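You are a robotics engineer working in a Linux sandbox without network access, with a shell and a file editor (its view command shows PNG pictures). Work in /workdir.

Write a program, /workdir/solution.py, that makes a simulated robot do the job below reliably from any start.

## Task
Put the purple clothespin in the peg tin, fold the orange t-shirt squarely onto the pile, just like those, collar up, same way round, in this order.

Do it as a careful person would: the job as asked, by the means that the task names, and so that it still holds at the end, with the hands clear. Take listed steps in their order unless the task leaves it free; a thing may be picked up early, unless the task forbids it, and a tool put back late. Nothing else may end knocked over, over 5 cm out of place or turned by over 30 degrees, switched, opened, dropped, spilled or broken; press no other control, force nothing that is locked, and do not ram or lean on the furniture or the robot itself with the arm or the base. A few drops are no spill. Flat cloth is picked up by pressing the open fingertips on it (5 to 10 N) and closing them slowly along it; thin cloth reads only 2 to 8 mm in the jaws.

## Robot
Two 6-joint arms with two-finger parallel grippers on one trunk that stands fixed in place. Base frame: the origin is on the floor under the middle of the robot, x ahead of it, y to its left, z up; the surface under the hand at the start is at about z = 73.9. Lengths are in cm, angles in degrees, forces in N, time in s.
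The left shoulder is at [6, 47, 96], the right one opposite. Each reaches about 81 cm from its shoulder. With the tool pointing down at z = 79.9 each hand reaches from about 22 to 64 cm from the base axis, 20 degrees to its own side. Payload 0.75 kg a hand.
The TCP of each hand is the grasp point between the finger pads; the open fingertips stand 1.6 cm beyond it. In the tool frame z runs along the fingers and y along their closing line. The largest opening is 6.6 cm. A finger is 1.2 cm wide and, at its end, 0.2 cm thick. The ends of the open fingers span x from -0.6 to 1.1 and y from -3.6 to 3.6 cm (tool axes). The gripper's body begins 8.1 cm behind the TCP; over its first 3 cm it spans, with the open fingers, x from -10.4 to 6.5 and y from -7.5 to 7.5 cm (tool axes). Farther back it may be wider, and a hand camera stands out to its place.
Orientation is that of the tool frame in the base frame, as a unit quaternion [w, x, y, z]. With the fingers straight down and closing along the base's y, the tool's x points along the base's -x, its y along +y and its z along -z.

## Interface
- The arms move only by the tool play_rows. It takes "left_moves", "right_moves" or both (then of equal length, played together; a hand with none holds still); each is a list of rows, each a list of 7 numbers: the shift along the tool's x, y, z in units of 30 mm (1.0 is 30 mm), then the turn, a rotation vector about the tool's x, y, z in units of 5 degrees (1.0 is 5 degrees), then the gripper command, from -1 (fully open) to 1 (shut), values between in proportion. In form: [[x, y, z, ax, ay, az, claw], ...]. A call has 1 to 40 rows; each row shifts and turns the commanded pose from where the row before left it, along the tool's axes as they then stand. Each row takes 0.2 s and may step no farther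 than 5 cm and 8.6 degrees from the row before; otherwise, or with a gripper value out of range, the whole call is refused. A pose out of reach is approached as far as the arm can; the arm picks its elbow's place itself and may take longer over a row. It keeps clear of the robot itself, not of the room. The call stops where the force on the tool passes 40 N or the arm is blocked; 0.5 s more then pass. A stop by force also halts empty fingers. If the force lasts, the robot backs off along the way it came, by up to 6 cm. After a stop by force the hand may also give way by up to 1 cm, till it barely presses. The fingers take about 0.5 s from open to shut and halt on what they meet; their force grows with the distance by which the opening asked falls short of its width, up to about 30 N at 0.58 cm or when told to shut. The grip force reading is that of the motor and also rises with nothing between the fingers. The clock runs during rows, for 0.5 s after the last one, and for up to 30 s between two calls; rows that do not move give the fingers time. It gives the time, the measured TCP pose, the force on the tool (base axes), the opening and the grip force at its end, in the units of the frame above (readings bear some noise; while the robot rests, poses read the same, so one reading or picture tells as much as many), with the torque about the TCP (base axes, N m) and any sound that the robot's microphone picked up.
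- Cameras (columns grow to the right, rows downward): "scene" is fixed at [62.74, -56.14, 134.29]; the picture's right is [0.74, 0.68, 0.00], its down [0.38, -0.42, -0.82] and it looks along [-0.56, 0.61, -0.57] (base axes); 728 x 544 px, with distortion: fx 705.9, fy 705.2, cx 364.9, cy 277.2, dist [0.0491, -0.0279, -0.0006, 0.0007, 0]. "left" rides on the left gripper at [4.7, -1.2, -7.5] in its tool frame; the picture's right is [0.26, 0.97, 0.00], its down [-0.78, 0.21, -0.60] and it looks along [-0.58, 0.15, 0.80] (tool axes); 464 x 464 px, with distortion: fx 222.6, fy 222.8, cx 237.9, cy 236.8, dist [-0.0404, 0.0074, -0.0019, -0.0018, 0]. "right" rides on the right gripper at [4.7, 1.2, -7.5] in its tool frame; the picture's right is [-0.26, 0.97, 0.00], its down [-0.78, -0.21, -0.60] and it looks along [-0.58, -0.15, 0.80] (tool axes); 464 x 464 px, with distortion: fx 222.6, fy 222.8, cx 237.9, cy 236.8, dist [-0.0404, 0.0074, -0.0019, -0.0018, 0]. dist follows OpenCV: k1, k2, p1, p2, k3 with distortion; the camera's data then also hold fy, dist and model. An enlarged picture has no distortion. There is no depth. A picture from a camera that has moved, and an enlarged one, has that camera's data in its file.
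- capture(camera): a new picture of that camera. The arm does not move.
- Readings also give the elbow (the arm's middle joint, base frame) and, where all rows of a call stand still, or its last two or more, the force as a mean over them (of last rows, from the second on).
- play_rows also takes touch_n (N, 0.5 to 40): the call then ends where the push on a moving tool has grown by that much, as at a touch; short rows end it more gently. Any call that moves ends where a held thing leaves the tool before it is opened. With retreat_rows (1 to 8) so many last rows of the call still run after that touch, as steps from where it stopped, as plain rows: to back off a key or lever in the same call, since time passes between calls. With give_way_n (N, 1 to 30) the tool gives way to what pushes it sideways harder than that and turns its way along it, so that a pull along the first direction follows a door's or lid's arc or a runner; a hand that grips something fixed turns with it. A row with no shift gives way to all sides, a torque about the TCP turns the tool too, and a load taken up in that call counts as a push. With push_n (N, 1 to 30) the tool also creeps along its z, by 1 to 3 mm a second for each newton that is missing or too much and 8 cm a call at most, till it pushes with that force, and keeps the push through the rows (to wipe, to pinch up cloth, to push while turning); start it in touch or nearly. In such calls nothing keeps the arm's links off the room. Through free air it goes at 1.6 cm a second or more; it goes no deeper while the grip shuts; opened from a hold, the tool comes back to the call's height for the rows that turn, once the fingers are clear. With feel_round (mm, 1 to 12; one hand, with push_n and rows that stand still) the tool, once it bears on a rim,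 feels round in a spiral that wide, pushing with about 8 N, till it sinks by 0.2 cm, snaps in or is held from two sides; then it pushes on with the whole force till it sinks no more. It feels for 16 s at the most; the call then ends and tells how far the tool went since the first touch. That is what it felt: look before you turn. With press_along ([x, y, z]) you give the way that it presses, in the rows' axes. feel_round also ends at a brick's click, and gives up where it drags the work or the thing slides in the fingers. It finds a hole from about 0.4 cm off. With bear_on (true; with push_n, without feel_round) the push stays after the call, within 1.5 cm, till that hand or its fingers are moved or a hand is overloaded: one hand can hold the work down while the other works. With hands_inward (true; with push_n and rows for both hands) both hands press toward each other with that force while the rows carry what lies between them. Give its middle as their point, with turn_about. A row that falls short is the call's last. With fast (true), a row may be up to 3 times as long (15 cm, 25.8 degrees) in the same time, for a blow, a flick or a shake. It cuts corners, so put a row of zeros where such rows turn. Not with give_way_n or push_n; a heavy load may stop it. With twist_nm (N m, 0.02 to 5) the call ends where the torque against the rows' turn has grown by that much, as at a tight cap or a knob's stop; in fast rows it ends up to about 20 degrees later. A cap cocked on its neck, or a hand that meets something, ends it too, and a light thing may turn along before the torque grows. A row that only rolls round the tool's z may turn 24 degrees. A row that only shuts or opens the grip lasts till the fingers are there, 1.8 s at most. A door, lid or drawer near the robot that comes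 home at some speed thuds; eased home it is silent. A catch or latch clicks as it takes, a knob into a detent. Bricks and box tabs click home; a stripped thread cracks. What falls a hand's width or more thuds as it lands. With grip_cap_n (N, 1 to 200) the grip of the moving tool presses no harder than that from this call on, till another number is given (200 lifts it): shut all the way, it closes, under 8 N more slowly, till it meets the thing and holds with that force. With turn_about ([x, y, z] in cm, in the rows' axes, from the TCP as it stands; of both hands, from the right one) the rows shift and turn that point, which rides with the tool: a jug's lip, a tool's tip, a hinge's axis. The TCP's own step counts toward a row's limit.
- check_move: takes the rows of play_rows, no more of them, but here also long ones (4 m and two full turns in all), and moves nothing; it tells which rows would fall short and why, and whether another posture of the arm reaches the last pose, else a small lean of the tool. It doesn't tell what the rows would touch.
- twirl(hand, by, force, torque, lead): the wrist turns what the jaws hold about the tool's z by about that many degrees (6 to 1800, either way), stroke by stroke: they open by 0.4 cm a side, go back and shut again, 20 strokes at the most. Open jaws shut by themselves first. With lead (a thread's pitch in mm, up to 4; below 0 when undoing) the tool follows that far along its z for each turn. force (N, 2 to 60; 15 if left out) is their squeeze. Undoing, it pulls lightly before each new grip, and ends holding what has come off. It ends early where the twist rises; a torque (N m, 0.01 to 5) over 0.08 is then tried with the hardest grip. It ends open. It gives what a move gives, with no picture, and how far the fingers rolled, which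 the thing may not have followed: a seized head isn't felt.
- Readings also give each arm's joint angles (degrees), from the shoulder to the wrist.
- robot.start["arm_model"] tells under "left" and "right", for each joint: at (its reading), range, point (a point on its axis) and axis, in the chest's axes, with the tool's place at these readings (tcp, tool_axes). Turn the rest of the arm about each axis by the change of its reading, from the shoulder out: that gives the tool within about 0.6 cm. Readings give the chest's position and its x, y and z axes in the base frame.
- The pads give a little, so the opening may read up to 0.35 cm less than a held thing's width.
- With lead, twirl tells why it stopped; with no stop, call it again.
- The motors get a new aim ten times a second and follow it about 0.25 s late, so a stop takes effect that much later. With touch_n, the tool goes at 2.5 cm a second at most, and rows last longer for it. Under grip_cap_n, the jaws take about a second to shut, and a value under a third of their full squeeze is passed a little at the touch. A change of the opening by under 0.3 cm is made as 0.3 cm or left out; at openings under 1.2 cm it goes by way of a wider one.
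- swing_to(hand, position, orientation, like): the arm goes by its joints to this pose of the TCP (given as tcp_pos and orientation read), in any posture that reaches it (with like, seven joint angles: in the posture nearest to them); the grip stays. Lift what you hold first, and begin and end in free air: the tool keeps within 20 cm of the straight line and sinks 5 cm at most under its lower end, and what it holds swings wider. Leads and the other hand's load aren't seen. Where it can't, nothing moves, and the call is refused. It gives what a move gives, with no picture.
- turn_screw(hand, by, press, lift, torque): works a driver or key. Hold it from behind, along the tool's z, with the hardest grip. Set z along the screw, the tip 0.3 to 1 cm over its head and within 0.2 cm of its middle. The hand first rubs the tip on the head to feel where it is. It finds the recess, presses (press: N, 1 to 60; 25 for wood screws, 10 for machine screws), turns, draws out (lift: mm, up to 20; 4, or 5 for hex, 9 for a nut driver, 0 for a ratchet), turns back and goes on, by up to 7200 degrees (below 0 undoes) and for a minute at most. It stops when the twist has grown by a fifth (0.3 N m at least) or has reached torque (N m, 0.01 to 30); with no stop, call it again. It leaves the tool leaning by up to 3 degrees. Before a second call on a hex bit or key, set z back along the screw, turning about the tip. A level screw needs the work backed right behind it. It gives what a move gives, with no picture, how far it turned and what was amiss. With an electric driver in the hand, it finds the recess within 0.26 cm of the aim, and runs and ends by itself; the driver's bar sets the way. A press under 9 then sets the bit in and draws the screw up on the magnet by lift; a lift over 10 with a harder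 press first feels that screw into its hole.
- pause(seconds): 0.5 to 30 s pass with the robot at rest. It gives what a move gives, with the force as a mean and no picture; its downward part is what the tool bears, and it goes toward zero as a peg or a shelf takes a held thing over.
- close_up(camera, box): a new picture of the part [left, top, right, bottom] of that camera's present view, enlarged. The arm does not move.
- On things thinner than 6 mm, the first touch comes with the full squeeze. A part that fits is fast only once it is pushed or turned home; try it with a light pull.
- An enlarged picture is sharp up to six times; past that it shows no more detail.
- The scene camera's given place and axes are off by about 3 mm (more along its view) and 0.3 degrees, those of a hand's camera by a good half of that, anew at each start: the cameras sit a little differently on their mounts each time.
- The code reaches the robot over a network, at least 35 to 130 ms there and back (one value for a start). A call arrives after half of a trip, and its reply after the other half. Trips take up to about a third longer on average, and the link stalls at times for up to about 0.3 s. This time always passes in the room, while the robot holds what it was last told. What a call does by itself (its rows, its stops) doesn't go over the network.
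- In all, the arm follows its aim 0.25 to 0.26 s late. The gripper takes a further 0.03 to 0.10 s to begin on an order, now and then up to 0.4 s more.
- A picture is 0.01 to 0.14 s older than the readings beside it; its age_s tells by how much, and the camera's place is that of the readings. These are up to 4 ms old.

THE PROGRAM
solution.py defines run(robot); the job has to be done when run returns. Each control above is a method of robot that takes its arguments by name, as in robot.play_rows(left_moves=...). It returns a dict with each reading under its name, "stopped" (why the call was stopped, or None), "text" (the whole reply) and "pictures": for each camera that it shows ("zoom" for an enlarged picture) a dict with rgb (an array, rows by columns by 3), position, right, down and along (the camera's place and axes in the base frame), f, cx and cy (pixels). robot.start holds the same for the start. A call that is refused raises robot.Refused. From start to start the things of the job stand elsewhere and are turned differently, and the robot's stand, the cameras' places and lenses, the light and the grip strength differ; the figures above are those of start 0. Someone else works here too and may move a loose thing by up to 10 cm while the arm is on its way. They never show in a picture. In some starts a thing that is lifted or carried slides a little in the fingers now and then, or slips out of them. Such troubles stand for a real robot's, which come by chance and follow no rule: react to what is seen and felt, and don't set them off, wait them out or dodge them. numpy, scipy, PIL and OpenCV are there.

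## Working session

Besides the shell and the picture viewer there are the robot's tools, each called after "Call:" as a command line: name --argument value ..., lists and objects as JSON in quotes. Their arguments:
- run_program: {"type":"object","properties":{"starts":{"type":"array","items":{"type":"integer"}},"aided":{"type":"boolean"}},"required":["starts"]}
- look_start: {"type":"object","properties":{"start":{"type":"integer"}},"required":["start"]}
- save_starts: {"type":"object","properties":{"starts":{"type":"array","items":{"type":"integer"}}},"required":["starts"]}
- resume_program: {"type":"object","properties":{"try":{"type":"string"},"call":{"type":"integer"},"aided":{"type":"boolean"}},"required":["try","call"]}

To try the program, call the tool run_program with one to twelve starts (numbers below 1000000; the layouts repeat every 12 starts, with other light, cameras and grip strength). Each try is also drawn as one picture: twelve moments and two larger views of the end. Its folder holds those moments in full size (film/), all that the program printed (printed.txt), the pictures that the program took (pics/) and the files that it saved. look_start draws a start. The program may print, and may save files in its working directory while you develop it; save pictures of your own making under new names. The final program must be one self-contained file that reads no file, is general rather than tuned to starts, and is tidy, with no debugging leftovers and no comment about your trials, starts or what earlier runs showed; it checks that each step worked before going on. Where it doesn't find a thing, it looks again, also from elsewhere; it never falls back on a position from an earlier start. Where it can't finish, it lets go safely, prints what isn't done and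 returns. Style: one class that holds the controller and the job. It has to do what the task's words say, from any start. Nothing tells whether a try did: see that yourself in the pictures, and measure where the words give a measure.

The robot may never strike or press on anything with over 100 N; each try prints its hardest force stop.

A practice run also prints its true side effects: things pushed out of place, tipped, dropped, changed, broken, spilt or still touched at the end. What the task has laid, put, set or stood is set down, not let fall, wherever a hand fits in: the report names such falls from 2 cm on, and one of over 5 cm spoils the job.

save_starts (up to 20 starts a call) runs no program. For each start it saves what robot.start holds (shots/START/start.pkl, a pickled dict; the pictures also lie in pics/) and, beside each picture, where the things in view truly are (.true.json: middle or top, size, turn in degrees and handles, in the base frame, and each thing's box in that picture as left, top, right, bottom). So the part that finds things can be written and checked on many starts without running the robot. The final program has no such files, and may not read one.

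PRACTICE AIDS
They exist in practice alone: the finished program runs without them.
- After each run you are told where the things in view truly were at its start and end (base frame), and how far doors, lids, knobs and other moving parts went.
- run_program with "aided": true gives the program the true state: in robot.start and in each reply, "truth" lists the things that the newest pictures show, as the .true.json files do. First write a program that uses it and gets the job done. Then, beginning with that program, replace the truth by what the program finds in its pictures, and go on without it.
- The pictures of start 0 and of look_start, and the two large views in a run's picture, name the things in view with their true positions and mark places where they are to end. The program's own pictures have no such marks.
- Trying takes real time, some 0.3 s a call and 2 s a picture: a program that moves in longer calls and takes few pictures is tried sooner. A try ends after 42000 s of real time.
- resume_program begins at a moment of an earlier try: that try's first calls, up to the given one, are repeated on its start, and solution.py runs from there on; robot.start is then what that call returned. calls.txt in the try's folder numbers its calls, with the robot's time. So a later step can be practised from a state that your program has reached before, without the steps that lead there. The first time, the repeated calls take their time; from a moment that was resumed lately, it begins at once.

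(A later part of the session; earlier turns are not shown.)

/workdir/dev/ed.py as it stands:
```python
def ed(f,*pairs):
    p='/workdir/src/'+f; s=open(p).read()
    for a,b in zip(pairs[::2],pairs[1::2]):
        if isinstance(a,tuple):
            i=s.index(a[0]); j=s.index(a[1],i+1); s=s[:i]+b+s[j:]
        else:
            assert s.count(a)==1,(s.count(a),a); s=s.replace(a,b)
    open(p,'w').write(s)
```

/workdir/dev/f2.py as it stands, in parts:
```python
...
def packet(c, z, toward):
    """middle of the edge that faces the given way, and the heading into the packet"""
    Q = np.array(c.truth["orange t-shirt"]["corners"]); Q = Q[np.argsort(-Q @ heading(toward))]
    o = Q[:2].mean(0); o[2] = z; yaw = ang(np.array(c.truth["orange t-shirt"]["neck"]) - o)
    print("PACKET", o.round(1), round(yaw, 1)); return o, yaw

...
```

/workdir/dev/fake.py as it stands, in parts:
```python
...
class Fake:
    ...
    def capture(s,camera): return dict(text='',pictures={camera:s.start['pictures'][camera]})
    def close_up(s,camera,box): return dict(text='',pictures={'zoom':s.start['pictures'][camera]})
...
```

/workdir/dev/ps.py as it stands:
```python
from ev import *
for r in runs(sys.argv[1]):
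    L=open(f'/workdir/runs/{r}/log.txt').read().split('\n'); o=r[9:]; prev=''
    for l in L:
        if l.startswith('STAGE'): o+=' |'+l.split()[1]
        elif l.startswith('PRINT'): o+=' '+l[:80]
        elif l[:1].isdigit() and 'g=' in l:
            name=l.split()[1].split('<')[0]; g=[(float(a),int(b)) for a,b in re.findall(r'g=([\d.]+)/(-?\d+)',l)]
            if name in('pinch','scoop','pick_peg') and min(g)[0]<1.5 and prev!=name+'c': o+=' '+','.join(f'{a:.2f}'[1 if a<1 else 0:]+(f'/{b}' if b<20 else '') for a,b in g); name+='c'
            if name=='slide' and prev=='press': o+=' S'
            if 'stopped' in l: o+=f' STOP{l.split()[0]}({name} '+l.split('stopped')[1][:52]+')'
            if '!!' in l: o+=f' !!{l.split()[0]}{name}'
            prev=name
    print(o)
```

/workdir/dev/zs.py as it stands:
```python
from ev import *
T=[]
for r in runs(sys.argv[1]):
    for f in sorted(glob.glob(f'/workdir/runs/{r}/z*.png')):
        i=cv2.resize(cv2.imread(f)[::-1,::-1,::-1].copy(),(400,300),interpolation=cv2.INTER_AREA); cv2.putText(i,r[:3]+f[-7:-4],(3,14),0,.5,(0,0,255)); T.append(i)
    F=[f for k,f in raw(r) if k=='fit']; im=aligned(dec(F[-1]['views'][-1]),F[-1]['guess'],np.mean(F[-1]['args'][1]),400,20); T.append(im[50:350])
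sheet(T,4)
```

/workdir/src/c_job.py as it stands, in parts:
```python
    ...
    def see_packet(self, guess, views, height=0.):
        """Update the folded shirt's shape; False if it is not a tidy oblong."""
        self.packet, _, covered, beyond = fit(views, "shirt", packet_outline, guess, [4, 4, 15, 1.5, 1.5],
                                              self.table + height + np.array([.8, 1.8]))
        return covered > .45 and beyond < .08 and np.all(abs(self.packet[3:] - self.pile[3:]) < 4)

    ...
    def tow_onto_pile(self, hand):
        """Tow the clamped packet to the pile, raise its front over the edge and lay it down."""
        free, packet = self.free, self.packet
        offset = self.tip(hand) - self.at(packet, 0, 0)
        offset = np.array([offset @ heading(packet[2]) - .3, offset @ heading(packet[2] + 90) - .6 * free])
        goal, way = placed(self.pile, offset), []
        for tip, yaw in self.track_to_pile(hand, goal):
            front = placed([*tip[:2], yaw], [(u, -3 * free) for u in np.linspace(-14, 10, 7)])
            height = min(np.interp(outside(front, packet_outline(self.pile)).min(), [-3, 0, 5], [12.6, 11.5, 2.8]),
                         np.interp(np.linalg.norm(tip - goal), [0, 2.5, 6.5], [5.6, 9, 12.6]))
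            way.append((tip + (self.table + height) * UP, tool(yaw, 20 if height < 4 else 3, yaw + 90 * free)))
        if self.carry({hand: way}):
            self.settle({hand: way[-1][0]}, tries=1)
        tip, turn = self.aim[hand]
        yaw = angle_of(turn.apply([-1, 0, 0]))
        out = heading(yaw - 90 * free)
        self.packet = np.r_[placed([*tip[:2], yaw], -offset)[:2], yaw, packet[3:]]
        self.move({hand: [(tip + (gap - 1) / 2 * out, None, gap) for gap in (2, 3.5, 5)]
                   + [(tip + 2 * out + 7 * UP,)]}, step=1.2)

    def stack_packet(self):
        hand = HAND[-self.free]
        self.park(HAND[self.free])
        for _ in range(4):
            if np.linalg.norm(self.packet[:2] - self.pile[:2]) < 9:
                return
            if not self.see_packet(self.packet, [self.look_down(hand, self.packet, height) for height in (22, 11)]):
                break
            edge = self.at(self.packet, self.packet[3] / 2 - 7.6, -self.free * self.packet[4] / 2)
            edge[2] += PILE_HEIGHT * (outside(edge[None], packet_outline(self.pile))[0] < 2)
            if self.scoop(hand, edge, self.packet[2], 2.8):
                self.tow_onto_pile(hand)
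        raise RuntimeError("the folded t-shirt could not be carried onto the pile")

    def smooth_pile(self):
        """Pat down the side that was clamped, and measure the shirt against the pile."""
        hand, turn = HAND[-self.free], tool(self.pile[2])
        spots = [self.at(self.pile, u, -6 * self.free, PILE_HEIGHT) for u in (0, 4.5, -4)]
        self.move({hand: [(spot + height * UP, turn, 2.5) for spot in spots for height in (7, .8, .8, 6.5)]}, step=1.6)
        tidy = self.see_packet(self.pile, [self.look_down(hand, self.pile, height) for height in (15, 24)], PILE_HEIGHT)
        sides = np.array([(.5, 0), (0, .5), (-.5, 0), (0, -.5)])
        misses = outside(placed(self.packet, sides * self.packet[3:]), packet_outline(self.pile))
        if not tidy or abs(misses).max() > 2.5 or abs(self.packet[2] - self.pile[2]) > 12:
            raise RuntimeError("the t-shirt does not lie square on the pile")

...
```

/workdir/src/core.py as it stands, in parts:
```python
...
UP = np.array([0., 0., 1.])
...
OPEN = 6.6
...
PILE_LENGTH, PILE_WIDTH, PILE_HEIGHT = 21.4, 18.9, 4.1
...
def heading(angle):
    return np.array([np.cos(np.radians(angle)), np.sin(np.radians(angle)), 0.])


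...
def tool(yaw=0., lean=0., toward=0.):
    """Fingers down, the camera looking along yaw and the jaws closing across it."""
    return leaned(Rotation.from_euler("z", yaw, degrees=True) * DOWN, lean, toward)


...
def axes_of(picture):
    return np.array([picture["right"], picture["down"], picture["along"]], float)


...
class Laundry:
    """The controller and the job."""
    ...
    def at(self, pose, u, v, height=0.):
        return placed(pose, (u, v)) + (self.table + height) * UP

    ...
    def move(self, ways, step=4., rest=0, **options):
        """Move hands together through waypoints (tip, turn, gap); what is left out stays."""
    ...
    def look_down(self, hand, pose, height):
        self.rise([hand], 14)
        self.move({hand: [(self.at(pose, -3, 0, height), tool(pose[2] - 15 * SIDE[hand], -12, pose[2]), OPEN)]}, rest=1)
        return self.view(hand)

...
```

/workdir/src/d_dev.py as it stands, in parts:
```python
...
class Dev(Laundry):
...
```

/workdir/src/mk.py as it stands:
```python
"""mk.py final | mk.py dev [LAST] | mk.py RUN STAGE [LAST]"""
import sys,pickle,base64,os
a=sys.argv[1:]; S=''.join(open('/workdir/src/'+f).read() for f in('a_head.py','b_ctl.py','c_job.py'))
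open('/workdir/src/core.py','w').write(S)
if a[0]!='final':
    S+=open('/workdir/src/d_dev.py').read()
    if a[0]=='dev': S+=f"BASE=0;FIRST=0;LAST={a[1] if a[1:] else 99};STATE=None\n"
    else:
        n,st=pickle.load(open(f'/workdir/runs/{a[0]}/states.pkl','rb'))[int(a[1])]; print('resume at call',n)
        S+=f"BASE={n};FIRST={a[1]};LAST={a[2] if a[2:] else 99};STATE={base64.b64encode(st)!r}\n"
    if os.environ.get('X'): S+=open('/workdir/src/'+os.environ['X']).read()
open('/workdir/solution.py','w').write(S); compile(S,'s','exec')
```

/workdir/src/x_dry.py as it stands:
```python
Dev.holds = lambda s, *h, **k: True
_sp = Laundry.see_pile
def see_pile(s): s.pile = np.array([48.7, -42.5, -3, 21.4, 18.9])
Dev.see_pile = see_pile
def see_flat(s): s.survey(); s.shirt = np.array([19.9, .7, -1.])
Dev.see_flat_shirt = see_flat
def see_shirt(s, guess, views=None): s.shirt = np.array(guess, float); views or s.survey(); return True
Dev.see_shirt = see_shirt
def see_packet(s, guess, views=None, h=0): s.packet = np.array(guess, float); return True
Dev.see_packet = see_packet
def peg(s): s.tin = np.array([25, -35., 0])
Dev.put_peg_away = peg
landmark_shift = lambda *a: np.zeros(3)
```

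View /workdir/pics/a.png

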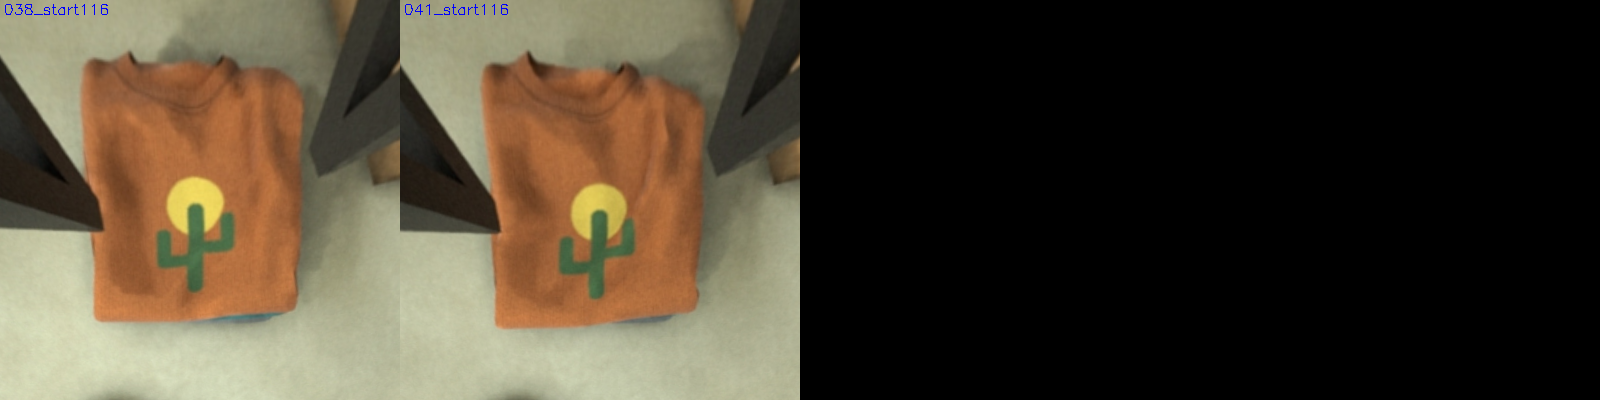

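```bash
cd /workdir/dev; python3 - <<'E'
from ed import ed
ed('c_job.py','self.packet[3] / 2 - 7.6','self.packet[3] / 2 - 8.3','for u in (0, 4.5, -4)]','for u in (2.5, 6, -2)]')
E
cd ..; cat > src/x_t.py <<'E'
def zoom(s, c, name, half=14):
    p = s.robot.r.capture(camera="left")["pictures"]["left"]; l = axes_of(p) @ (c - p["position"])
    x, y, r = p["cx"] + p["f"] * l[0] / l[2], p["cy"] + p["f"] * l[1] / l[2], p["f"] * half / l[2]
    z = s.robot.r.close_up(camera="left", box=[int(np.clip(q, 0, 463)) for q in (x - r, y - .75 * r, x + r, y + .75 * r)])["pictures"]["zoom"]
    cv2.imwrite(f"z{name}.png", z["rgb"][..., ::-1])
def smooth_pile(s):
    Laundry.smooth_pile(s)
    s.move({"left": [(np.array([58, -2, s.table + 12]), tool(-105, 45, -85), OPEN)]})
    zoom(s, s.at(s.pile, 0, 4, 6), "50")
    turn = tool(s.pile[2])
    for P in ([(-8.8, -5.5), (-8.8, 0), (-8.8, 5.5)], [(4, 5), (-2, 5), (3, 0)]):
        for u, v in P:
            spot = s.at(s.pile, u, v, PILE_HEIGHT)
            s.move({"right": [(spot + height * UP, turn, 2.8) for height in (6.5, .5, .5, 6.5)]}, step=1.6)
        zoom(s, s.at(s.pile, 0, 4, 6), f"6{int(u > 0)}")
    s.see_packet(s.pile, [s.look_down("right", s.pile, height) for height in (15, 24)], PILE_HEIGHT)
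Dev.smooth_pile = smooth_pile
E
X=x_t.py python3 src/mk.py 035_start116 5
```

```text
resume at call 163
```

Call:
resume_program --try "035_start116" --call 163 --aided true

```text
start 116: the program ran to its end; ended at 273 s after 38 calls; force stops 0; side effects: none; picture: runs/042_start116/film.png
truly, at the start (base frame, cm): purple clothespin middle [28.4, 46.8, 75.2], turned -62.0 degrees; peg tin top [30.3, -25.0, 75.1], turned 168.0 degrees; orange t-shirt middle [50.4, 11.2, 74.9], its own corners (two of the hem, then the upper outer ends) [[29.0, -7.8, 74.9], [25.6, 25.3, 74.9], [59.2, 37.4, 75.0], [64.3, -12.8, 75.0]], the middle of its top edge [70.5, 13.2, 74.9], 100% lying open; peg tin middle [30.3, -25.0, 76.7], turned -102.0 degrees; clothespin jaw middle [27.7, 46.4, 75.2], turned to -0.0 degrees (shut 0.0, open 14.0)
truly, at the end (base frame, cm): purple clothespin middle [29.8, -24.6, 75.4], turned 1.0 degrees; peg tin top [30.3, -25.0, 75.1], turned 168.0 degrees; orange t-shirt middle [53.9, -36.1, 80.1], its own corners (two of the hem, then the upper outer ends) [[60.2, -35.5, 80.0], [59.7, -36.5, 79.9], [60.0, -32.3, 79.8], [59.1, -42.5, 81.3]], the middle of its top edge [65.3, -36.5, 79.3], 26% lying open; folded child t-shirt middle [55.0, -36.7, 77.8], turned -98.0 degrees; folded child t-shirt middle [54.9, -36.9, 75.7], turned -100.0 degrees; peg tin middle [30.3, -25.0, 76.7], turned -102.0 degrees; clothespin jaw middle [30.0, -24.6, 76.2], turned to -0.0 degrees (shut 0.0, open 14.0); rag carton middle [66.6, -62.3, 80.7], turned -84.0 degrees
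truly, parts that move: clothespin jaw turns from 0 (shut) to 14 (open) degrees: -0 at the start, -0 to -0 on the way, -0 at the end
```

```bash
cd /workdir/dev; python3 ev.py 042; python3 zs.py 042; awk '/^STAGE 6/{s=1} s' ../runs/042*/log.txt | grep -o "top [0-9.]*\|^FIT.*cov\|^[0-9]* smooth" | tr '\n' ' '
```

```text
start116 mid [-1.2  0.4  1.2] neck [10.2  1.6] top 3.6 Q [-11.   -8.2] [ 8.6 -6.4] [ 9.3 10.2] [-12.2   8. ]
178 smooth top 82.5 FIT shirt [ 53.8 -36. -3.5 20.4 17.1] cov 184 smooth 185 smooth top 82.5 186 smooth top 82.5 187 smooth top 82.5 188 smooth top 82.5 189 smooth top 82.5 190 smooth FIT shirt [ 53.5 -36. -2.8 20.5 17.1] cov 
```

View /workdir/pics/a.png

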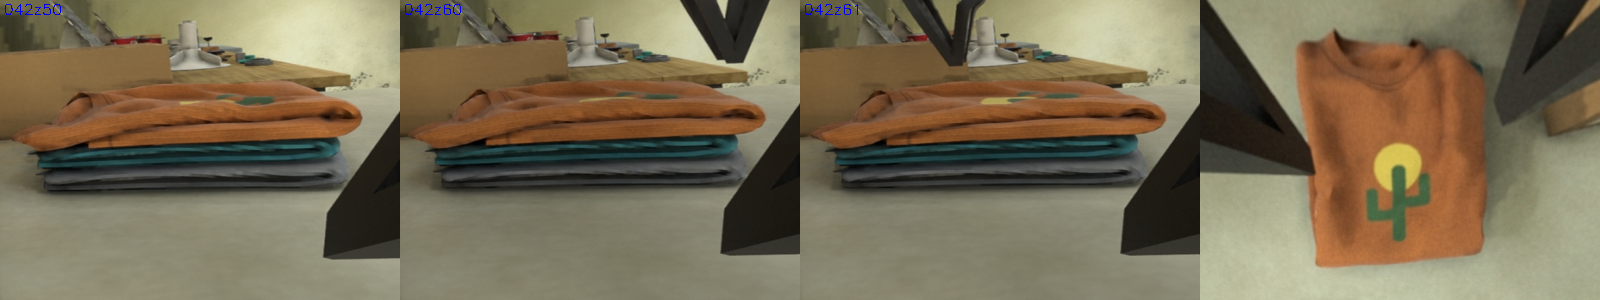

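```bash
cd /workdir/dev; python3 - <<'E'
from ed import ed
ed('c_job.py','offset @ heading(packet[2]) - .3,','offset @ heading(packet[2]) + .2,')
E
cd ..; X=x_dry.py python3 src/mk.py dev && python3 dev/fake.py 7; tail -1 /tmp/log.txt | cut -c1-200; python3 src/mk.py dev
```

```text
106 look_down<smooth_pile right t=
```

Call:
run_program --starts '[1200,1201,1202,1203,1204,1205,1206,1207,1208,1209,1210,1211]' --aided true

```text
start 1200: the program ran to its end; ended at 251 s after 192 calls; force stops 0; side effects: none; picture: runs/043_start1200/film.png
truly, at the start (base frame, cm): purple clothespin middle [25.2, 35.2, 74.8], turned -132.0 degrees; peg tin top [24.5, -24.8, 74.8], turned -178.0 degrees; orange t-shirt middle [44.4, 4.1, 74.6], its own corners (two of the hem, then the upper outer ends) [[22.8, -14.5, 74.5], [19.8, 18.6, 74.6], [53.5, 30.3, 74.6], [58.1, -19.9, 74.7]], the middle of its top edge [64.6, 6.0, 74.5], 100% lying open; peg tin middle [24.5, -24.8, 76.4], turned -88.0 degrees; clothespin jaw middle [24.6, 35.6, 74.8], turned to -0.0 degrees (shut 0.0, open 14.0); folded child t-shirt middle [48.1, -40.1, 77.5], turned -72.0 degrees; folded child t-shirt middle [47.9, -39.2, 75.4], turned -75.0 degrees; mending carton middle [56.0, 63.4, 80.4], turned -90.0 degrees
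truly, at the end (base frame, cm): purple clothespin middle [24.5, -25.6, 75.2], turned 175.0 degrees; peg tin top [24.5, -24.8, 74.8], turned -178.0 degrees; orange t-shirt middle [48.1, -39.8, 79.8], its own corners (two of the hem, then the upper outer ends) [[54.6, -38.1, 79.4], [54.9, -40.4, 79.4], [52.8, -34.0, 79.4], [54.7, -44.5, 80.4]], the middle of its top edge [59.6, -38.2, 78.4], 27% lying open; folded child t-shirt middle [48.1, -40.1, 77.5], turned -72.0 degrees; folded child t-shirt middle [47.9, -39.2, 75.4], turned -75.0 degrees; peg tin middle [24.5, -24.8, 76.4], turned -88.0 degrees; clothespin jaw middle [24.5, -24.7, 75.2], turned to -0.0 degrees (shut 0.0, open 14.0); rag carton middle [66.4, -64.2, 80.4], turned -80.0 degrees
truly, parts that move: clothespin jaw turns from 0 (shut) to 14 (open) degrees: -0 at the start, -0 to -0 on the way, -0 at the end

start 1201: the program ran to its end; ended at 273 s after 201 calls; force stops 0; side effects: none; picture: runs/043_start1201/film.png
truly, at the start (base frame, cm): purple clothespin middle [29.5, 29.8, 75.4], turned 60.0 degrees; peg tin top [27.1, -44.7, 75.3], turned -179.0 degrees; orange t-shirt middle [47.2, -6.1, 75.1], its own corners (two of the hem, then the upper outer ends) [[22.8, -21.0, 75.1], [25.3, 12.3, 75.1], [60.5, 18.3, 75.2], [56.7, -32.1, 75.2]], the middle of its top edge [67.4, -7.6, 75.1], 100% lying open; clothespin jaw middle [30.3, 29.4, 75.4], turned to -0.0 degrees (shut 0.0, open 14.0); peg tin middle [27.1, -44.7, 76.9], turned -89.0 degrees; folded child t-shirt middle [50.4, -46.2, 78.0], turned -111.0 degrees; folded child t-shirt middle [50.2, -45.8, 75.9], turned -113.0 degrees
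truly, at the end (base frame, cm): purple clothespin middle [27.2, -44.7, 75.8], turned 180.0 degrees; peg tin top [27.1, -44.7, 75.3], turned -179.0 degrees; orange t-shirt middle [50.2, -45.9, 80.3], its own corners (two of the hem, then the upper outer ends) [[57.7, -45.5, 80.2], [55.7, -49.3, 79.8], [54.0, -44.6, 80.1], [55.6, -51.9, 80.8]], the middle of its top edge [60.3, -50.5, 79.2], 29% lying open; folded child t-shirt middle [50.4, -46.2, 78.0], turned -111.0 degrees; folded child t-shirt middle [50.2, -45.8, 75.9], turned -113.0 degrees; peg tin middle [27.1, -44.7, 76.9], turned -89.0 degrees; clothespin jaw middle [27.1, -43.9, 75.8], turned to -0.0 degrees (shut 0.0, open 14.0); rag carton middle [60.2, -78.2, 80.9], turned -89.0 degrees; mending carton middle [69.7, 49.4, 80.9], turned -99.0 degrees
truly, parts that move: clothespin jaw turns from 0 (shut) to 14 (open) degrees: -0 at the start, -0 to -0 on the way, -0 at the end

start 1202: the program ran to its end; ended at 267 s after 194 calls; force stops 0; side effects: none; picture: runs/043_start1202/film.png
truly, at the start (base frame, cm): purple clothespin middle [38.0, 25.7, 74.3], turned -161.0 degrees; peg tin top [33.8, -42.2, 74.2], turned 170.0 degrees; orange t-shirt middle [47.2, -10.3, 74.0], its own corners (two of the hem, then the upper outer ends) [[22.8, -25.1, 74.0], [25.5, 8.1, 74.0], [60.6, 13.9, 74.1], [56.6, -36.4, 74.1]], the middle of its top edge [67.4, -12.0, 74.0], 100% lying open; peg tin middle [33.8, -42.2, 75.8], turned -100.0 degrees; clothespin jaw middle [37.7, 26.4, 74.3], turned to -0.0 degrees (shut 0.0, open 14.0); folded child t-shirt middle [55.9, -51.4, 76.9], turned -122.0 degrees; folded child t-shirt middle [55.8, -50.5, 74.8], turned -125.0 degrees
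truly, at the end (base frame, cm): orange t-shirt middle [55.7, -50.6, 79.4], its own corners (two of the hem, then the upper outer ends) [[62.4, -52.5, 78.7], [59.9, -54.7, 78.8], [62.1, -49.2, 79.1], [56.5, -58.4, 80.1]], the middle of its top edge [63.5, -57.4, 78.1], 26% lying open; folded child t-shirt middle [55.9, -51.4, 76.9], turned -122.0 degrees; folded child t-shirt middle [55.8, -50.5, 74.8], turned -125.0 degrees; peg tin middle [33.8, -42.2, 75.8], turned -100.0 degrees; rag carton middle [60.1, -81.5, 79.8], turned -90.0 degrees; mending carton middle [71.9, 45.9, 79.8], turned -100.0 degrees
truly, parts that move: clothespin jaw turns from 0 (shut) to 14 (open) degrees: -0 at the start, -0 to -0 on the way, -0 at the end

start 1203: the program ran to its end; ended at 244 s after 193 calls; force stops 0; side effects: none; picture: runs/043_start1203/film.png
truly, at the start (base frame, cm): purple clothespin middle [31.1, 38.0, 73.6], turned 16.0 degrees; peg tin top [30.7, -22.7, 73.5], turned 176.0 degrees; orange t-shirt middle [48.1, 8.2, 73.3], its own corners (two of the hem, then the upper outer ends) [[25.9, -9.7, 73.3], [24.0, 23.5, 73.3], [58.1, 34.1, 73.4], [61.0, -16.3, 73.4]], the middle of its top edge [68.3, 9.4, 73.2], 100% lying open; peg tin middle [30.7, -22.7, 75.1], turned -94.0 degrees; clothespin jaw middle [31.4, 37.2, 73.6], turned to -0.0 degrees (shut 0.0, open 14.0)
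truly, at the end (base frame, cm): purple clothespin middle [30.5, -22.5, 74.0], turned 0.0 degrees; peg tin top [30.7, -22.7, 73.5], turned 176.0 degrees; orange t-shirt middle [56.6, -36.1, 78.6], its own corners (two of the hem, then the upper outer ends) [[62.8, -32.2, 78.2], [62.5, -34.3, 78.4], [60.1, -29.7, 78.2], [63.4, -39.8, 79.3]], the middle of its top edge [67.1, -33.3, 77.3], 26% lying open; folded child t-shirt middle [56.1, -36.2, 76.2], turned -74.0 degrees; folded child t-shirt middle [56.0, -35.3, 74.1], turned -76.0 degrees; rag carton middle [70.5, -61.6, 79.1], turned -82.0 degrees; peg tin middle [30.7, -22.7, 75.1], turned -94.0 degrees; clothespin jaw middle [30.6, -23.3, 74.0], turned to -0.0 degrees (shut 0.0, open 14.0)
truly, parts that move: clothespin jaw turns from 0 (shut) to 14 (open) degrees: -0 at the start, -0 to 3.3 on the way, -0 at the end

start 1204: the program ran to its end; ended at 266 s after 205 calls; force stops 0; side effects: none; picture: runs/043_start1204/film.png
truly, at the start (base frame, cm): purple clothespin middle [37.2, 35.0, 75.3], turned -107.0 degrees; peg tin top [27.3, -31.2, 75.2], turned -174.0 degrees; orange t-shirt middle [44.5, -4.2, 75.0], its own corners (two of the hem, then the upper outer ends) [[21.8, -21.6, 75.0], [20.8, 11.7, 75.0], [55.1, 21.4, 75.1], [56.7, -29.0, 75.1]], the middle of its top edge [64.7, -3.5, 75.0], 100% lying open; clothespin jaw middle [36.4, 35.2, 75.3], turned to -0.0 degrees (shut 0.0, open 14.0); peg tin middle [27.3, -31.2, 76.8], turned -84.0 degrees; folded child t-shirt middle [49.1, -44.4, 77.9], turned -74.0 degrees
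truly, at the end (base frame, cm): purple clothespin middle [27.0, -31.1, 75.7], turned -4.0 degrees; peg tin top [27.3, -31.2, 75.2], turned -174.0 degrees; orange t-shirt middle [50.1, -42.8, 80.1], its own corners (two of the hem, then the upper outer ends) [[57.0, -41.5, 80.2], [57.0, -44.4, 79.9], [55.1, -38.5, 79.9], [56.2, -46.2, 80.6]], the middle of its top edge [61.1, -42.9, 77.8], 27% lying open; folded child t-shirt middle [49.1, -44.4, 77.9], turned -74.0 degrees; folded child t-shirt middle [48.9, -43.5, 75.8], turned -77.0 degrees; peg tin middle [27.3, -31.2, 76.8], turned -84.0 degrees; clothespin jaw middle [27.0, -31.9, 75.7], turned to -0.0 degrees (shut 0.0, open 14.0); mending carton middle [62.5, 55.8, 80.8], turned -93.0 degrees; rag carton middle [66.6, -72.2, 80.8], turned -83.0 degrees
truly, parts that move: clothespin jaw turns from 0 (shut) to 14 (open) degrees: -0 at the start, -0 to -0 on the way, -0 at the end
Stopped because the t-shirt does not lie square on the pile. Not done: making it smooth and square there

start 1205: the program ran to its end; ended at 273 s after 220 calls; force stops 0; side effects: none; picture: runs/043_start1205/film.png
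truly, at the start (base frame, cm): purple clothespin middle [26.3, 36.7, 73.8], turned -52.0 degrees; peg tin top [33.4, -22.3, 73.7], turned -174.0 degrees; orange t-shirt middle [49.7, 8.4, 73.5], its own corners (two of the hem, then the upper outer ends) [[28.3, -10.5, 73.5], [25.0, 22.7, 73.5], [58.6, 34.7, 73.6], [63.6, -15.6, 73.6]], the middle of its top edge [69.8, 10.4, 73.5], 100% lying open; peg tin middle [33.4, -22.3, 75.3], turned -84.0 degrees; clothespin jaw middle [25.7, 36.2, 73.8], turned to -0.0 degrees (shut 0.0, open 14.0); folded child t-shirt middle [56.6, -28.0, 76.4], turned -86.0 degrees; folded child t-shirt middle [56.4, -27.9, 74.3], turned -89.0 degrees
truly, at the end (base frame, cm): purple clothespin middle [33.3, -21.9, 74.2], turned 0.0 degrees; peg tin top [33.4, -22.3, 73.7], turned -174.0 degrees; orange t-shirt middle [55.3, -28.8, 78.8], its own corners (two of the hem, then the upper outer ends) [[61.8, -28.2, 78.2], [61.3, -32.0, 78.3], [59.3, -23.1, 78.5], [60.6, -34.3, 79.1]], the middle of its top edge [67.5, -28.9, 77.6], 27% lying open; folded child t-shirt middle [56.6, -28.2, 76.4], turned -86.0 degrees; folded child t-shirt middle [56.4, -28.0, 74.3], turned -88.0 degrees; peg tin middle [33.4, -22.3, 75.3], turned -84.0 degrees; clothespin jaw middle [33.4, -22.7, 74.2], turned to -0.0 degrees (shut 0.0, open 14.0); rag carton middle [76.1, -58.5, 79.3], turned -79.0 degrees
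truly, parts that move: clothespin jaw turns from 0 (shut) to 14 (open) degrees: -0 at the start, -0 to -0 on the way, -0 at the end

start 1206: the program ran to its end; ended at 260 s after 198 calls; force stops 0; side effects: none; picture: runs/043_start1206/film.png
truly, at the start (base frame, cm): purple clothespin middle [44.2, 34.0, 75.1], turned -143.0 degrees; peg tin top [24.6, -33.2, 75.1], turned 168.0 degrees; orange t-shirt middle [45.9, 3.0, 74.9], its own corners (two of the hem, then the upper outer ends) [[23.6, -14.9, 74.8], [21.8, 18.4, 74.9], [56.0, 28.8, 74.9], [58.7, -21.6, 74.9]], the middle of its top edge [66.1, 4.1, 74.8], 100% lying open; peg tin middle [24.6, -33.2, 76.6], turned -102.0 degrees; clothespin jaw middle [43.6, 34.6, 75.1], turned to -0.0 degrees (shut 0.0, open 14.0)
truly, at the end (base frame, cm): purple clothespin middle [24.1, -32.7, 75.5], turned -178.0 degrees; peg tin top [24.6, -33.2, 75.1], turned 168.0 degrees; orange t-shirt middle [52.9, -39.0, 80.0], its own corners (two of the hem, then the upper outer ends) [[58.7, -35.0, 79.5], [60.5, -40.9, 79.8], [55.5, -33.3, 79.7], [59.9, -43.3, 80.7]], the middle of its top edge [64.4, -36.1, 77.6], 29% lying open; folded child t-shirt middle [53.0, -40.2, 77.8], turned -66.0 degrees; folded child t-shirt middle [52.7, -40.0, 75.6], turned -68.0 degrees; rag carton middle [62.4, -66.3, 80.6], turned -84.0 degrees; peg tin middle [24.6, -33.2, 76.6], turned -102.0 degrees; clothespin jaw middle [24.0, -31.9, 75.5], turned to -0.0 degrees (shut 0.0, open 14.0); mending carton middle [61.0, 61.7, 80.6], turned -94.0 degrees
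truly, parts that move: clothespin jaw turns from 0 (shut) to 14 (open) degrees: -0 at the start, -0 to -0 on the way, -0 at the end

start 1207: the program ran to its end; ended at 264 s after 194 calls; force stops 0; side effects: none; picture: runs/043_start1207/film.png
truly, at the start (base frame, cm): purple clothespin middle [34.4, 32.3, 75.2], turned 114.0 degrees; peg tin top [26.0, -37.4, 75.2], turned 167.0 degrees; orange t-shirt middle [43.0, 0.4, 75.0], its own corners (two of the hem, then the upper outer ends) [[19.7, -16.0, 74.9], [20.1, 17.3, 75.0], [54.8, 25.5, 75.0], [54.2, -25.0, 75.1]], the middle of its top edge [63.3, 0.2, 74.9], 100% lying open; clothespin jaw middle [35.1, 32.8, 75.2], turned to -0.0 degrees (shut 0.0, open 14.0); peg tin middle [26.0, -37.4, 76.8], turned -103.0 degrees; folded child t-shirt middle [48.7, -42.5, 77.9], turned -93.0 degrees; folded child t-shirt middle [48.5, -42.4, 75.8], turned -95.0 degrees
truly, at the end (base frame, cm): purple clothespin middle [26.0, -37.3, 75.6], turned -176.0 degrees; peg tin top [26.0, -37.4, 75.2], turned 167.0 degrees; orange t-shirt middle [48.6, -41.9, 80.2], its own corners (two of the hem, then the upper outer ends) [[56.1, -39.3, 80.3], [54.9, -44.0, 79.8], [53.7, -37.6, 79.8], [53.3, -47.4, 80.5]], the middle of its top edge [59.9, -43.0, 79.1], 28% lying open; folded child t-shirt middle [48.7, -42.5, 77.9], turned -93.0 degrees; folded child t-shirt middle [48.5, -42.4, 75.8], turned -95.0 degrees; peg tin middle [26.0, -37.4, 76.8], turned -103.0 degrees; clothespin jaw middle [25.8, -36.5, 75.6], turned to -0.0 degrees (shut 0.0, open 14.0); rag carton middle [63.3, -71.3, 80.8], turned -85.0 degrees; mending carton middle [63.0, 56.7, 80.8], turned -95.0 degrees
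truly, parts that move: clothespin jaw turns from 0 (shut) to 14 (open) degrees: -0 at the start, -0 to -0 on the way, -0 at the end

start 1208: the program ran to its end; ended at 274 s after 213 calls; force stops 0; side effects: none; picture: runs/043_start1208/film.png
truly, at the start (base frame, cm): purple clothespin middle [28.4, 46.8, 74.6], turned -62.0 degrees; peg tin top [30.3, -25.0, 74.5], turned 168.0 degrees; orange t-shirt middle [50.4, 11.2, 74.3], its own corners (two of the hem, then the upper outer ends) [[29.0, -7.8, 74.3], [25.6, 25.4, 74.3], [59.2, 37.5, 74.4], [64.4, -12.8, 74.4]], the middle of its top edge [70.5, 13.3, 74.3], 100% lying open; clothespin jaw middle [27.7, 46.4, 74.6], turned to -0.0 degrees (shut 0.0, open 14.0); peg tin middle [30.3, -25.0, 76.1], turned -102.0 degrees; mending carton middle [64.0, 65.7, 80.1], turned -94.0 degrees
truly, at the end (base frame, cm): purple clothespin middle [29.8, -24.4, 75.0], turned 2.0 degrees; orange t-shirt middle [54.5, -36.4, 79.6], its own corners (two of the hem, then the upper outer ends) [[61.6, -34.6, 79.2], [60.4, -36.4, 79.3], [59.2, -32.0, 79.1], [56.5, -39.9, 79.7]], the middle of its top edge [65.8, -36.6, 78.4], 26% lying open; folded child t-shirt middle [55.1, -36.7, 77.2], turned -98.0 degrees; folded child t-shirt middle [54.9, -36.9, 75.1], turned -100.0 degrees; peg tin middle [30.3, -25.0, 76.1], turned -102.0 degrees; clothespin jaw middle [29.9, -25.2, 75.0], turned to -0.0 degrees (shut 0.0, open 14.0); rag carton middle [66.7, -62.3, 80.1], turned -84.0 degrees
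truly, parts that move: clothespin jaw turns from 0 (shut) to 14 (open) degrees: -0 at the start, -0 to -0 on the way, -0 at the end

start 1209: the program ran to its end; ended at 294 s after 221 calls; force stops 0; side effects: none; picture: runs/043_start1209/film.png
truly, at the start (base frame, cm): purple clothespin middle [38.7, 24.7, 74.0], turned -160.0 degrees; peg tin top [31.1, -35.1, 73.9], turned -177.0 degrees; orange t-shirt middle [43.0, -3.7, 73.7], its own corners (two of the hem, then the upper outer ends) [[21.6, -22.5, 73.7], [18.4, 10.6, 73.7], [52.0, 22.5, 73.8], [56.9, -27.7, 73.8]], the middle of its top edge [63.2, -1.8, 73.7], 100% lying open; peg tin middle [31.1, -35.1, 75.5], turned -87.0 degrees; clothespin jaw middle [38.3, 25.4, 74.0], turned to -0.0 degrees (shut 0.0, open 14.0)
truly, at the end (base frame, cm): purple clothespin middle [31.3, -34.8, 74.4], turned 176.0 degrees; peg tin top [31.1, -35.1, 73.9], turned -177.0 degrees; orange t-shirt middle [52.3, -43.8, 79.0], its own corners (two of the hem, then the upper outer ends) [[58.3, -44.1, 78.6], [57.9, -48.2, 78.6], [55.7, -43.2, 78.5], [57.3, -47.6, 79.4]], the middle of its top edge [63.4, -47.4, 77.8], 30% lying open; folded child t-shirt middle [54.0, -44.1, 76.6], turned -100.0 degrees; folded child t-shirt middle [53.8, -43.8, 74.5], turned -103.0 degrees; peg tin middle [31.1, -35.1, 75.5], turned -87.0 degrees; clothespin jaw middle [31.2, -34.0, 74.4], turned to -0.0 degrees (shut 0.0, open 14.0); mending carton middle [55.5, 57.1, 79.5], turned -89.0 degrees; rag carton middle [69.4, -70.1, 79.5], turned -79.0 degrees
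truly, parts that move: clothespin jaw turns from 0 (shut) to 14 (open) degrees: -0 at the start, -0 to -0 on the way, -0 at the end

start 1210: the program ran to its end; ended at 275 s after 201 calls; force stops 0; side effects: none; picture: runs/043_start1210/film.png
truly, at the start (base frame, cm): purple clothespin middle [29.5, 20.2, 73.7], turned 17.0 degrees; peg tin top [32.9, -38.8, 73.6], turned -163.0 degrees; orange t-shirt middle [49.9, 0.9, 73.4], its own corners (two of the hem, then the upper outer ends) [[26.9, -15.9, 73.4], [26.6, 17.4, 73.4], [61.2, 26.2, 73.5], [61.6, -24.3, 73.5]], the middle of its top edge [70.2, 1.0, 73.3], 100% lying open; clothespin jaw middle [29.8, 19.5, 73.7], turned to -0.0 degrees (shut 0.0, open 14.0); peg tin middle [32.9, -38.8, 75.2], turned -73.0 degrees; folded child t-shirt middle [57.8, -42.6, 76.3], turned -80.0 degrees; folded child t-shirt middle [57.8, -41.7, 74.2], turned -83.0 degrees
truly, at the end (base frame, cm): purple clothespin middle [32.8, -37.2, 74.1], turned 9.0 degrees; orange t-shirt middle [57.7, -43.8, 78.7], its own corners (two of the hem, then the upper outer ends) [[64.6, -40.5, 78.4], [64.8, -44.6, 78.6], [58.3, -42.4, 78.5], [64.5, -47.3, 79.5]], the middle of its top edge [67.6, -41.4, 77.5], 26% lying open; folded child t-shirt middle [57.8, -42.6, 76.3], turned -80.0 degrees; folded child t-shirt middle [57.8, -41.7, 74.2], turned -83.0 degrees; peg tin middle [32.8, -38.8, 75.2], turned -73.0 degrees; clothespin jaw middle [33.0, -38.0, 74.1], turned to -0.0 degrees (shut 0.0, open 14.0); rag carton middle [68.8, -70.0, 79.2], turned -84.0 degrees; mending carton middle [67.9, 58.0, 79.2], turned -95.0 degrees
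truly, parts that move: clothespin jaw turns from 0 (shut) to 14 (open) degrees: -0 at the start, -0 to -0 on the way, -0 at the end

start 1211: the program ran to its end; ended at 263 s after 205 calls; force stops 0; side effects: none; picture: runs/043_start1211/film.png
truly, at the start (base frame, cm): purple clothespin middle [52.8, 24.0, 74.3], turned 88.0 degrees; peg tin top [33.3, -41.8, 74.2], turned 179.0 degrees; orange t-shirt middle [50.6, -12.0, 74.0], its own corners (two of the hem, then the upper outer ends) [[26.6, -27.5, 74.0], [28.3, 5.8, 74.0], [63.4, 12.6, 74.1], [60.7, -37.8, 74.1]], the middle of its top edge [70.8, -13.1, 74.0], 100% lying open; clothespin jaw middle [53.6, 24.1, 74.3], turned to -0.0 degrees (shut 0.0, open 14.0); peg tin middle [33.3, -41.8, 75.8], turned -91.0 degrees
truly, at the end (base frame, cm): purple clothespin middle [32.9, -42.1, 74.7], turned -178.0 degrees; peg tin top [33.3, -41.8, 74.2], turned 179.0 degrees; orange t-shirt middle [54.1, -54.5, 79.3], its own corners (two of the hem, then the upper outer ends) [[60.8, -52.0, 79.5], [59.8, -54.6, 78.7], [56.9, -53.0, 78.7], [59.3, -59.2, 80.0]], the middle of its top edge [65.3, -55.4, 78.1], 27% lying open; folded child t-shirt middle [54.3, -55.1, 76.9], turned -87.0 degrees; folded child t-shirt middle [54.3, -54.3, 74.8], turned -90.0 degrees; peg tin middle [33.3, -41.8, 75.8], turned -91.0 degrees; clothespin jaw middle [32.8, -41.3, 74.7], turned to -0.0 degrees (shut 0.0, open 14.0); rag carton middle [64.2, -83.2, 79.8], turned -90.0 degrees
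truly, parts that move: clothespin jaw turns from 0 (shut) to 14 (open) degrees: -0 at the start, -0 to -0 on the way, -0 at the end
```

```bash
cd /workdir/dev; python3 ps.py 043; python3 yw.py 043; python3 ev.py 043
```

```text
1200 |0 1.22/14 1.22/13 |1 S .25,.21 |2 .15,.23 |3 .30,.30 |4 .32 |5 .91 |6
1201 |0 1.26/13 1.23/14 |1 S .25,.22 |2 .17,.22 |3 .36,.25 |4 .34 |5 .78 |6
1202 |0 1.18/13 1.22/12 |1 S .22,.18 |2 .22,.37 |3 .30,.33 |4 .44 |5 .85/17 |6
1203 |0 1.23/15 1.25/11 |1 S .22,.22 |2 .17,.35 |3 .25,.26 |4 .23 |5 .92 |6
1204 |0 1.24/16 1.24/14 |1 S .20,.18 STOP98(pinch  in row 4 (left hand): the held thing left the tool;) .34 |2 .20,.29 |3 .24,.29 |4 .40/5 |5 .76/6 |6 PRINT Stopped because the t-shirt does not lie square on the pile. Not done: mak
1205 |0 1.28/15 1.28/10 |1 S .20,.20 |2 .14,.23 |3 .29,.00 !!164press .55/7 !!166pinchc |4 .35 |5 1.01 |6
1206 |0 1.18/13 1.20/12 |1 S .22,.22 |2 .20,.22 |3 .31,.31 |4 .31 |5 .76/19 |6
1207 |0 1.21/13 1.18/13 |1 S .22,.25 |2 .22,.47/3 |3 .28,.25 |4 .34 |5 .81/16 |6
1208 |0 1.25/12 1.29/11 |1 S .40/3,.00 .17 |2 .23,.49/4 |3 .26,.33 |4 .40 |5 .92 !!204carry |6
1209 |0 1.17/14 1.23/12 |1 S .27,.21 |2 .15,.09 .21 |3 .24,.21 |4 .30 |5 .90 |6
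1210 |0 1.32/14 1.30/16 |1 S .51/4,.22 |2 .19,.38/9 |3 .24,.16 |4 .30 |5 !!183look_down .86 |6
1211 |0 1.19/13 1.25/12 |1 S .19,.18 |2 .21,.39/6 |3 .27,.36 |4 .29 |5 .84/11 |6
043_start1200 start  11.4 (Q  10.4 ax  11.1) bear  13.6 dist 50 pile  18.7 ( 18) err fit  -9.0 Q -10.8 ax -10.1 off  0.5  0.5 size [20.8 17.2] [19.6 16.9] pileerr -0.2 -0.0
043_start1201 start  14.5 (Q  12.2 ax  11.5) bear   6.4 dist 56 pile -19.9 (-21) err fit  -0.7 Q  -0.9 ax  -3.5 off -0.2  0.1 size [20.4 18.6] [19.5 17.6] pileerr -0.3  0.2
043_start1202 start  15.6 (Q  16.7 ax  14.0) bear  11.5 dist 61 pile -31.3 (-32) err fit  -6.6 Q  -5.5 ax  -9.1 off  0.1  0.4 size [20.6 16.6] [19.8 17.3] pileerr -0.7 -0.0
043_start1203 start  14.3 (Q  14.2 ax  14.4) bear  14.9 dist 51 pile  17.2 ( 16) err fit   0.1 Q  -0.1 ax  -1.1 off  0.7  0.1 size [21.6 17.2] [19.8 16.6] pileerr -0.3 -0.3
043_start1204 start  11.2 (Q  10.4 ax   8.3) bear  12.9 dist 52 pile  17.4 ( 16) err fit -12.0 Q -11.7 ax -16.5 off  1.2  1.7 size [21.  17.8] [18.7 17.8] pileerr -0.6  0.1
043_start1205 start   7.8 (Q   6.8 ax   7.7) bear  19.9 dist 39 pile   7.7 (  4) err fit  -6.6 Q  -6.4 ax  -4.5 off -0.4 -0.5 size [21.7 17.3] [20.7 16.9] pileerr -0.6 -0.3
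043_start1206 start   6.6 (Q   5.8 ax   7.8) bear  18.8 dist 52 pile  25.5 ( 24) err fit  -8.0 Q -10.8 ax  -9.8 off  0.7  1.3 size [22.  17.2] [19.2 17.2] pileerr -0.7  0.4
043_start1207 start   8.4 (Q   8.7 ax   9.6) bear   7.1 dist 51 pile  -1.7 ( -3) err fit  -3.5 Q  -3.0 ax  -2.6 off  0.3  0.6 size [21.2 17.1] [20.1 17.6] pileerr -0.5  0.1
043_start1208 start  13.7 (Q  13.6 ax  16.2) bear  12.6 dist 50 pile  -5.3 ( -8) err fit   4.8 Q   5.2 ax   7.0 off -0.2 -0.0 size [21.4 16.8] [20.2 17.3] pileerr -0.6  0.1
043_start1209 start   8.0 (Q   7.9 ax   4.8) bear  10.5 dist 56 pile  -9.9 (-10) err fit  -4.0 Q  -3.4 ax  -8.0 off -1.0  0.2 size [21.2 19.8] [19.7 19. ] pileerr -0.2  0.4
043_start1210 start   8.6 (Q   8.2 ax   9.0) bear  14.3 dist 55 pile  11.3 ( 10) err fit   2.4 Q   2.6 ax   3.6 off -0.4 -1.2 size [20.5 17.5] [19.4 17. ] pileerr -0.6 -0.7
043_start1211 start  11.2 (Q  11.0 ax   9.4) bear   9.1 dist 62 pile   4.1 (  3) err fit  -4.8 Q  -6.5 ax  -7.6 off  0.1  0.3 size [21.4 17.9] [19.6 17.4] pileerr -0.5 -0.0
start1200 mid [0.1 0.3 1.3] neck [11.5 -1.7] top 3.7 Q [-10.6  -5.4] [  9.  -10.8] [12.  7.] [-8.3 10.7]
start1201 mid [-0.3  0.2  1.3] neck [10.8 -0.5] top 3.3 Q [-10.3  -7.9] [ 10.  -10.2] [10.1 10.3] [-10.1   9. ]
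start1202 mid [-0.6  0.6  1.4] neck [ 9.6 -1.1] top 3.8 Q [-9.6 -6.3] [ 7.8 -8.6] [11.   8.5] [-9.8 10.2]
start1203 mid [ 0.5 -0.   1.4] neck [11.4 -0.2] top 3.5 Q [-9.2 -8.1] [10.6 -7.7] [11.5  9. ] [-9.2  8.3]
start1204 mid [1.4 1.3 1.2] neck [11.9 -1.9] top 3.5 Q [-9.3 -5.1] [10.3 -9.6] [13.4  7.7] [-6.2 12.6]
start1205 mid [-1.3 -0.5  1.3] neck [10.8 -1.5] top 4.0 Q [-11.9  -6.7] [ 9.  -9.9] [10.7  7.4] [-10.1   9.1]
start1206 mid [0.4 1.1 1.2] neck [12.1 -0.9] top 3.7 Q [-10.3  -5.4] [ 9.4 -9.8] [13.5  7.4] [-8.5 11.8]
start1207 mid [-0.1  0.6  1.3] neck [11.2  0.1] top 3.2 Q [-10.2  -7.1] [10.4 -8.7] [11.3  8.5] [-10.  10.]
start1208 mid [-0.6  0.2  1.3] neck [10.6  1.6] top 3.8 Q [-9.9 -8.9] [ 9.9 -6.5] [ 9.9 10.2] [-11.6   7.4]
start1209 mid [-1.7  0.   1.3] neck [ 9.8 -1.6] top 4.0 Q [-10.8  -8.3] [  8.6 -11. ] [9.3 9.4] [-10.7  10.6]
start1210 mid [-0.3 -1.2  1.4] neck [ 9.9 -0.5] top 3.9 Q [-10.2  -9.4] [11.  -9.1] [10.3  8.5] [-11.    6.7]
start1211 mid [-0.2  0.6  1.3] neck [11.  -0.9] top 4.4 Q [-10.6  -7. ] [ 7.9 -9.2] [11.5  8.1] [-10.  10.]
```

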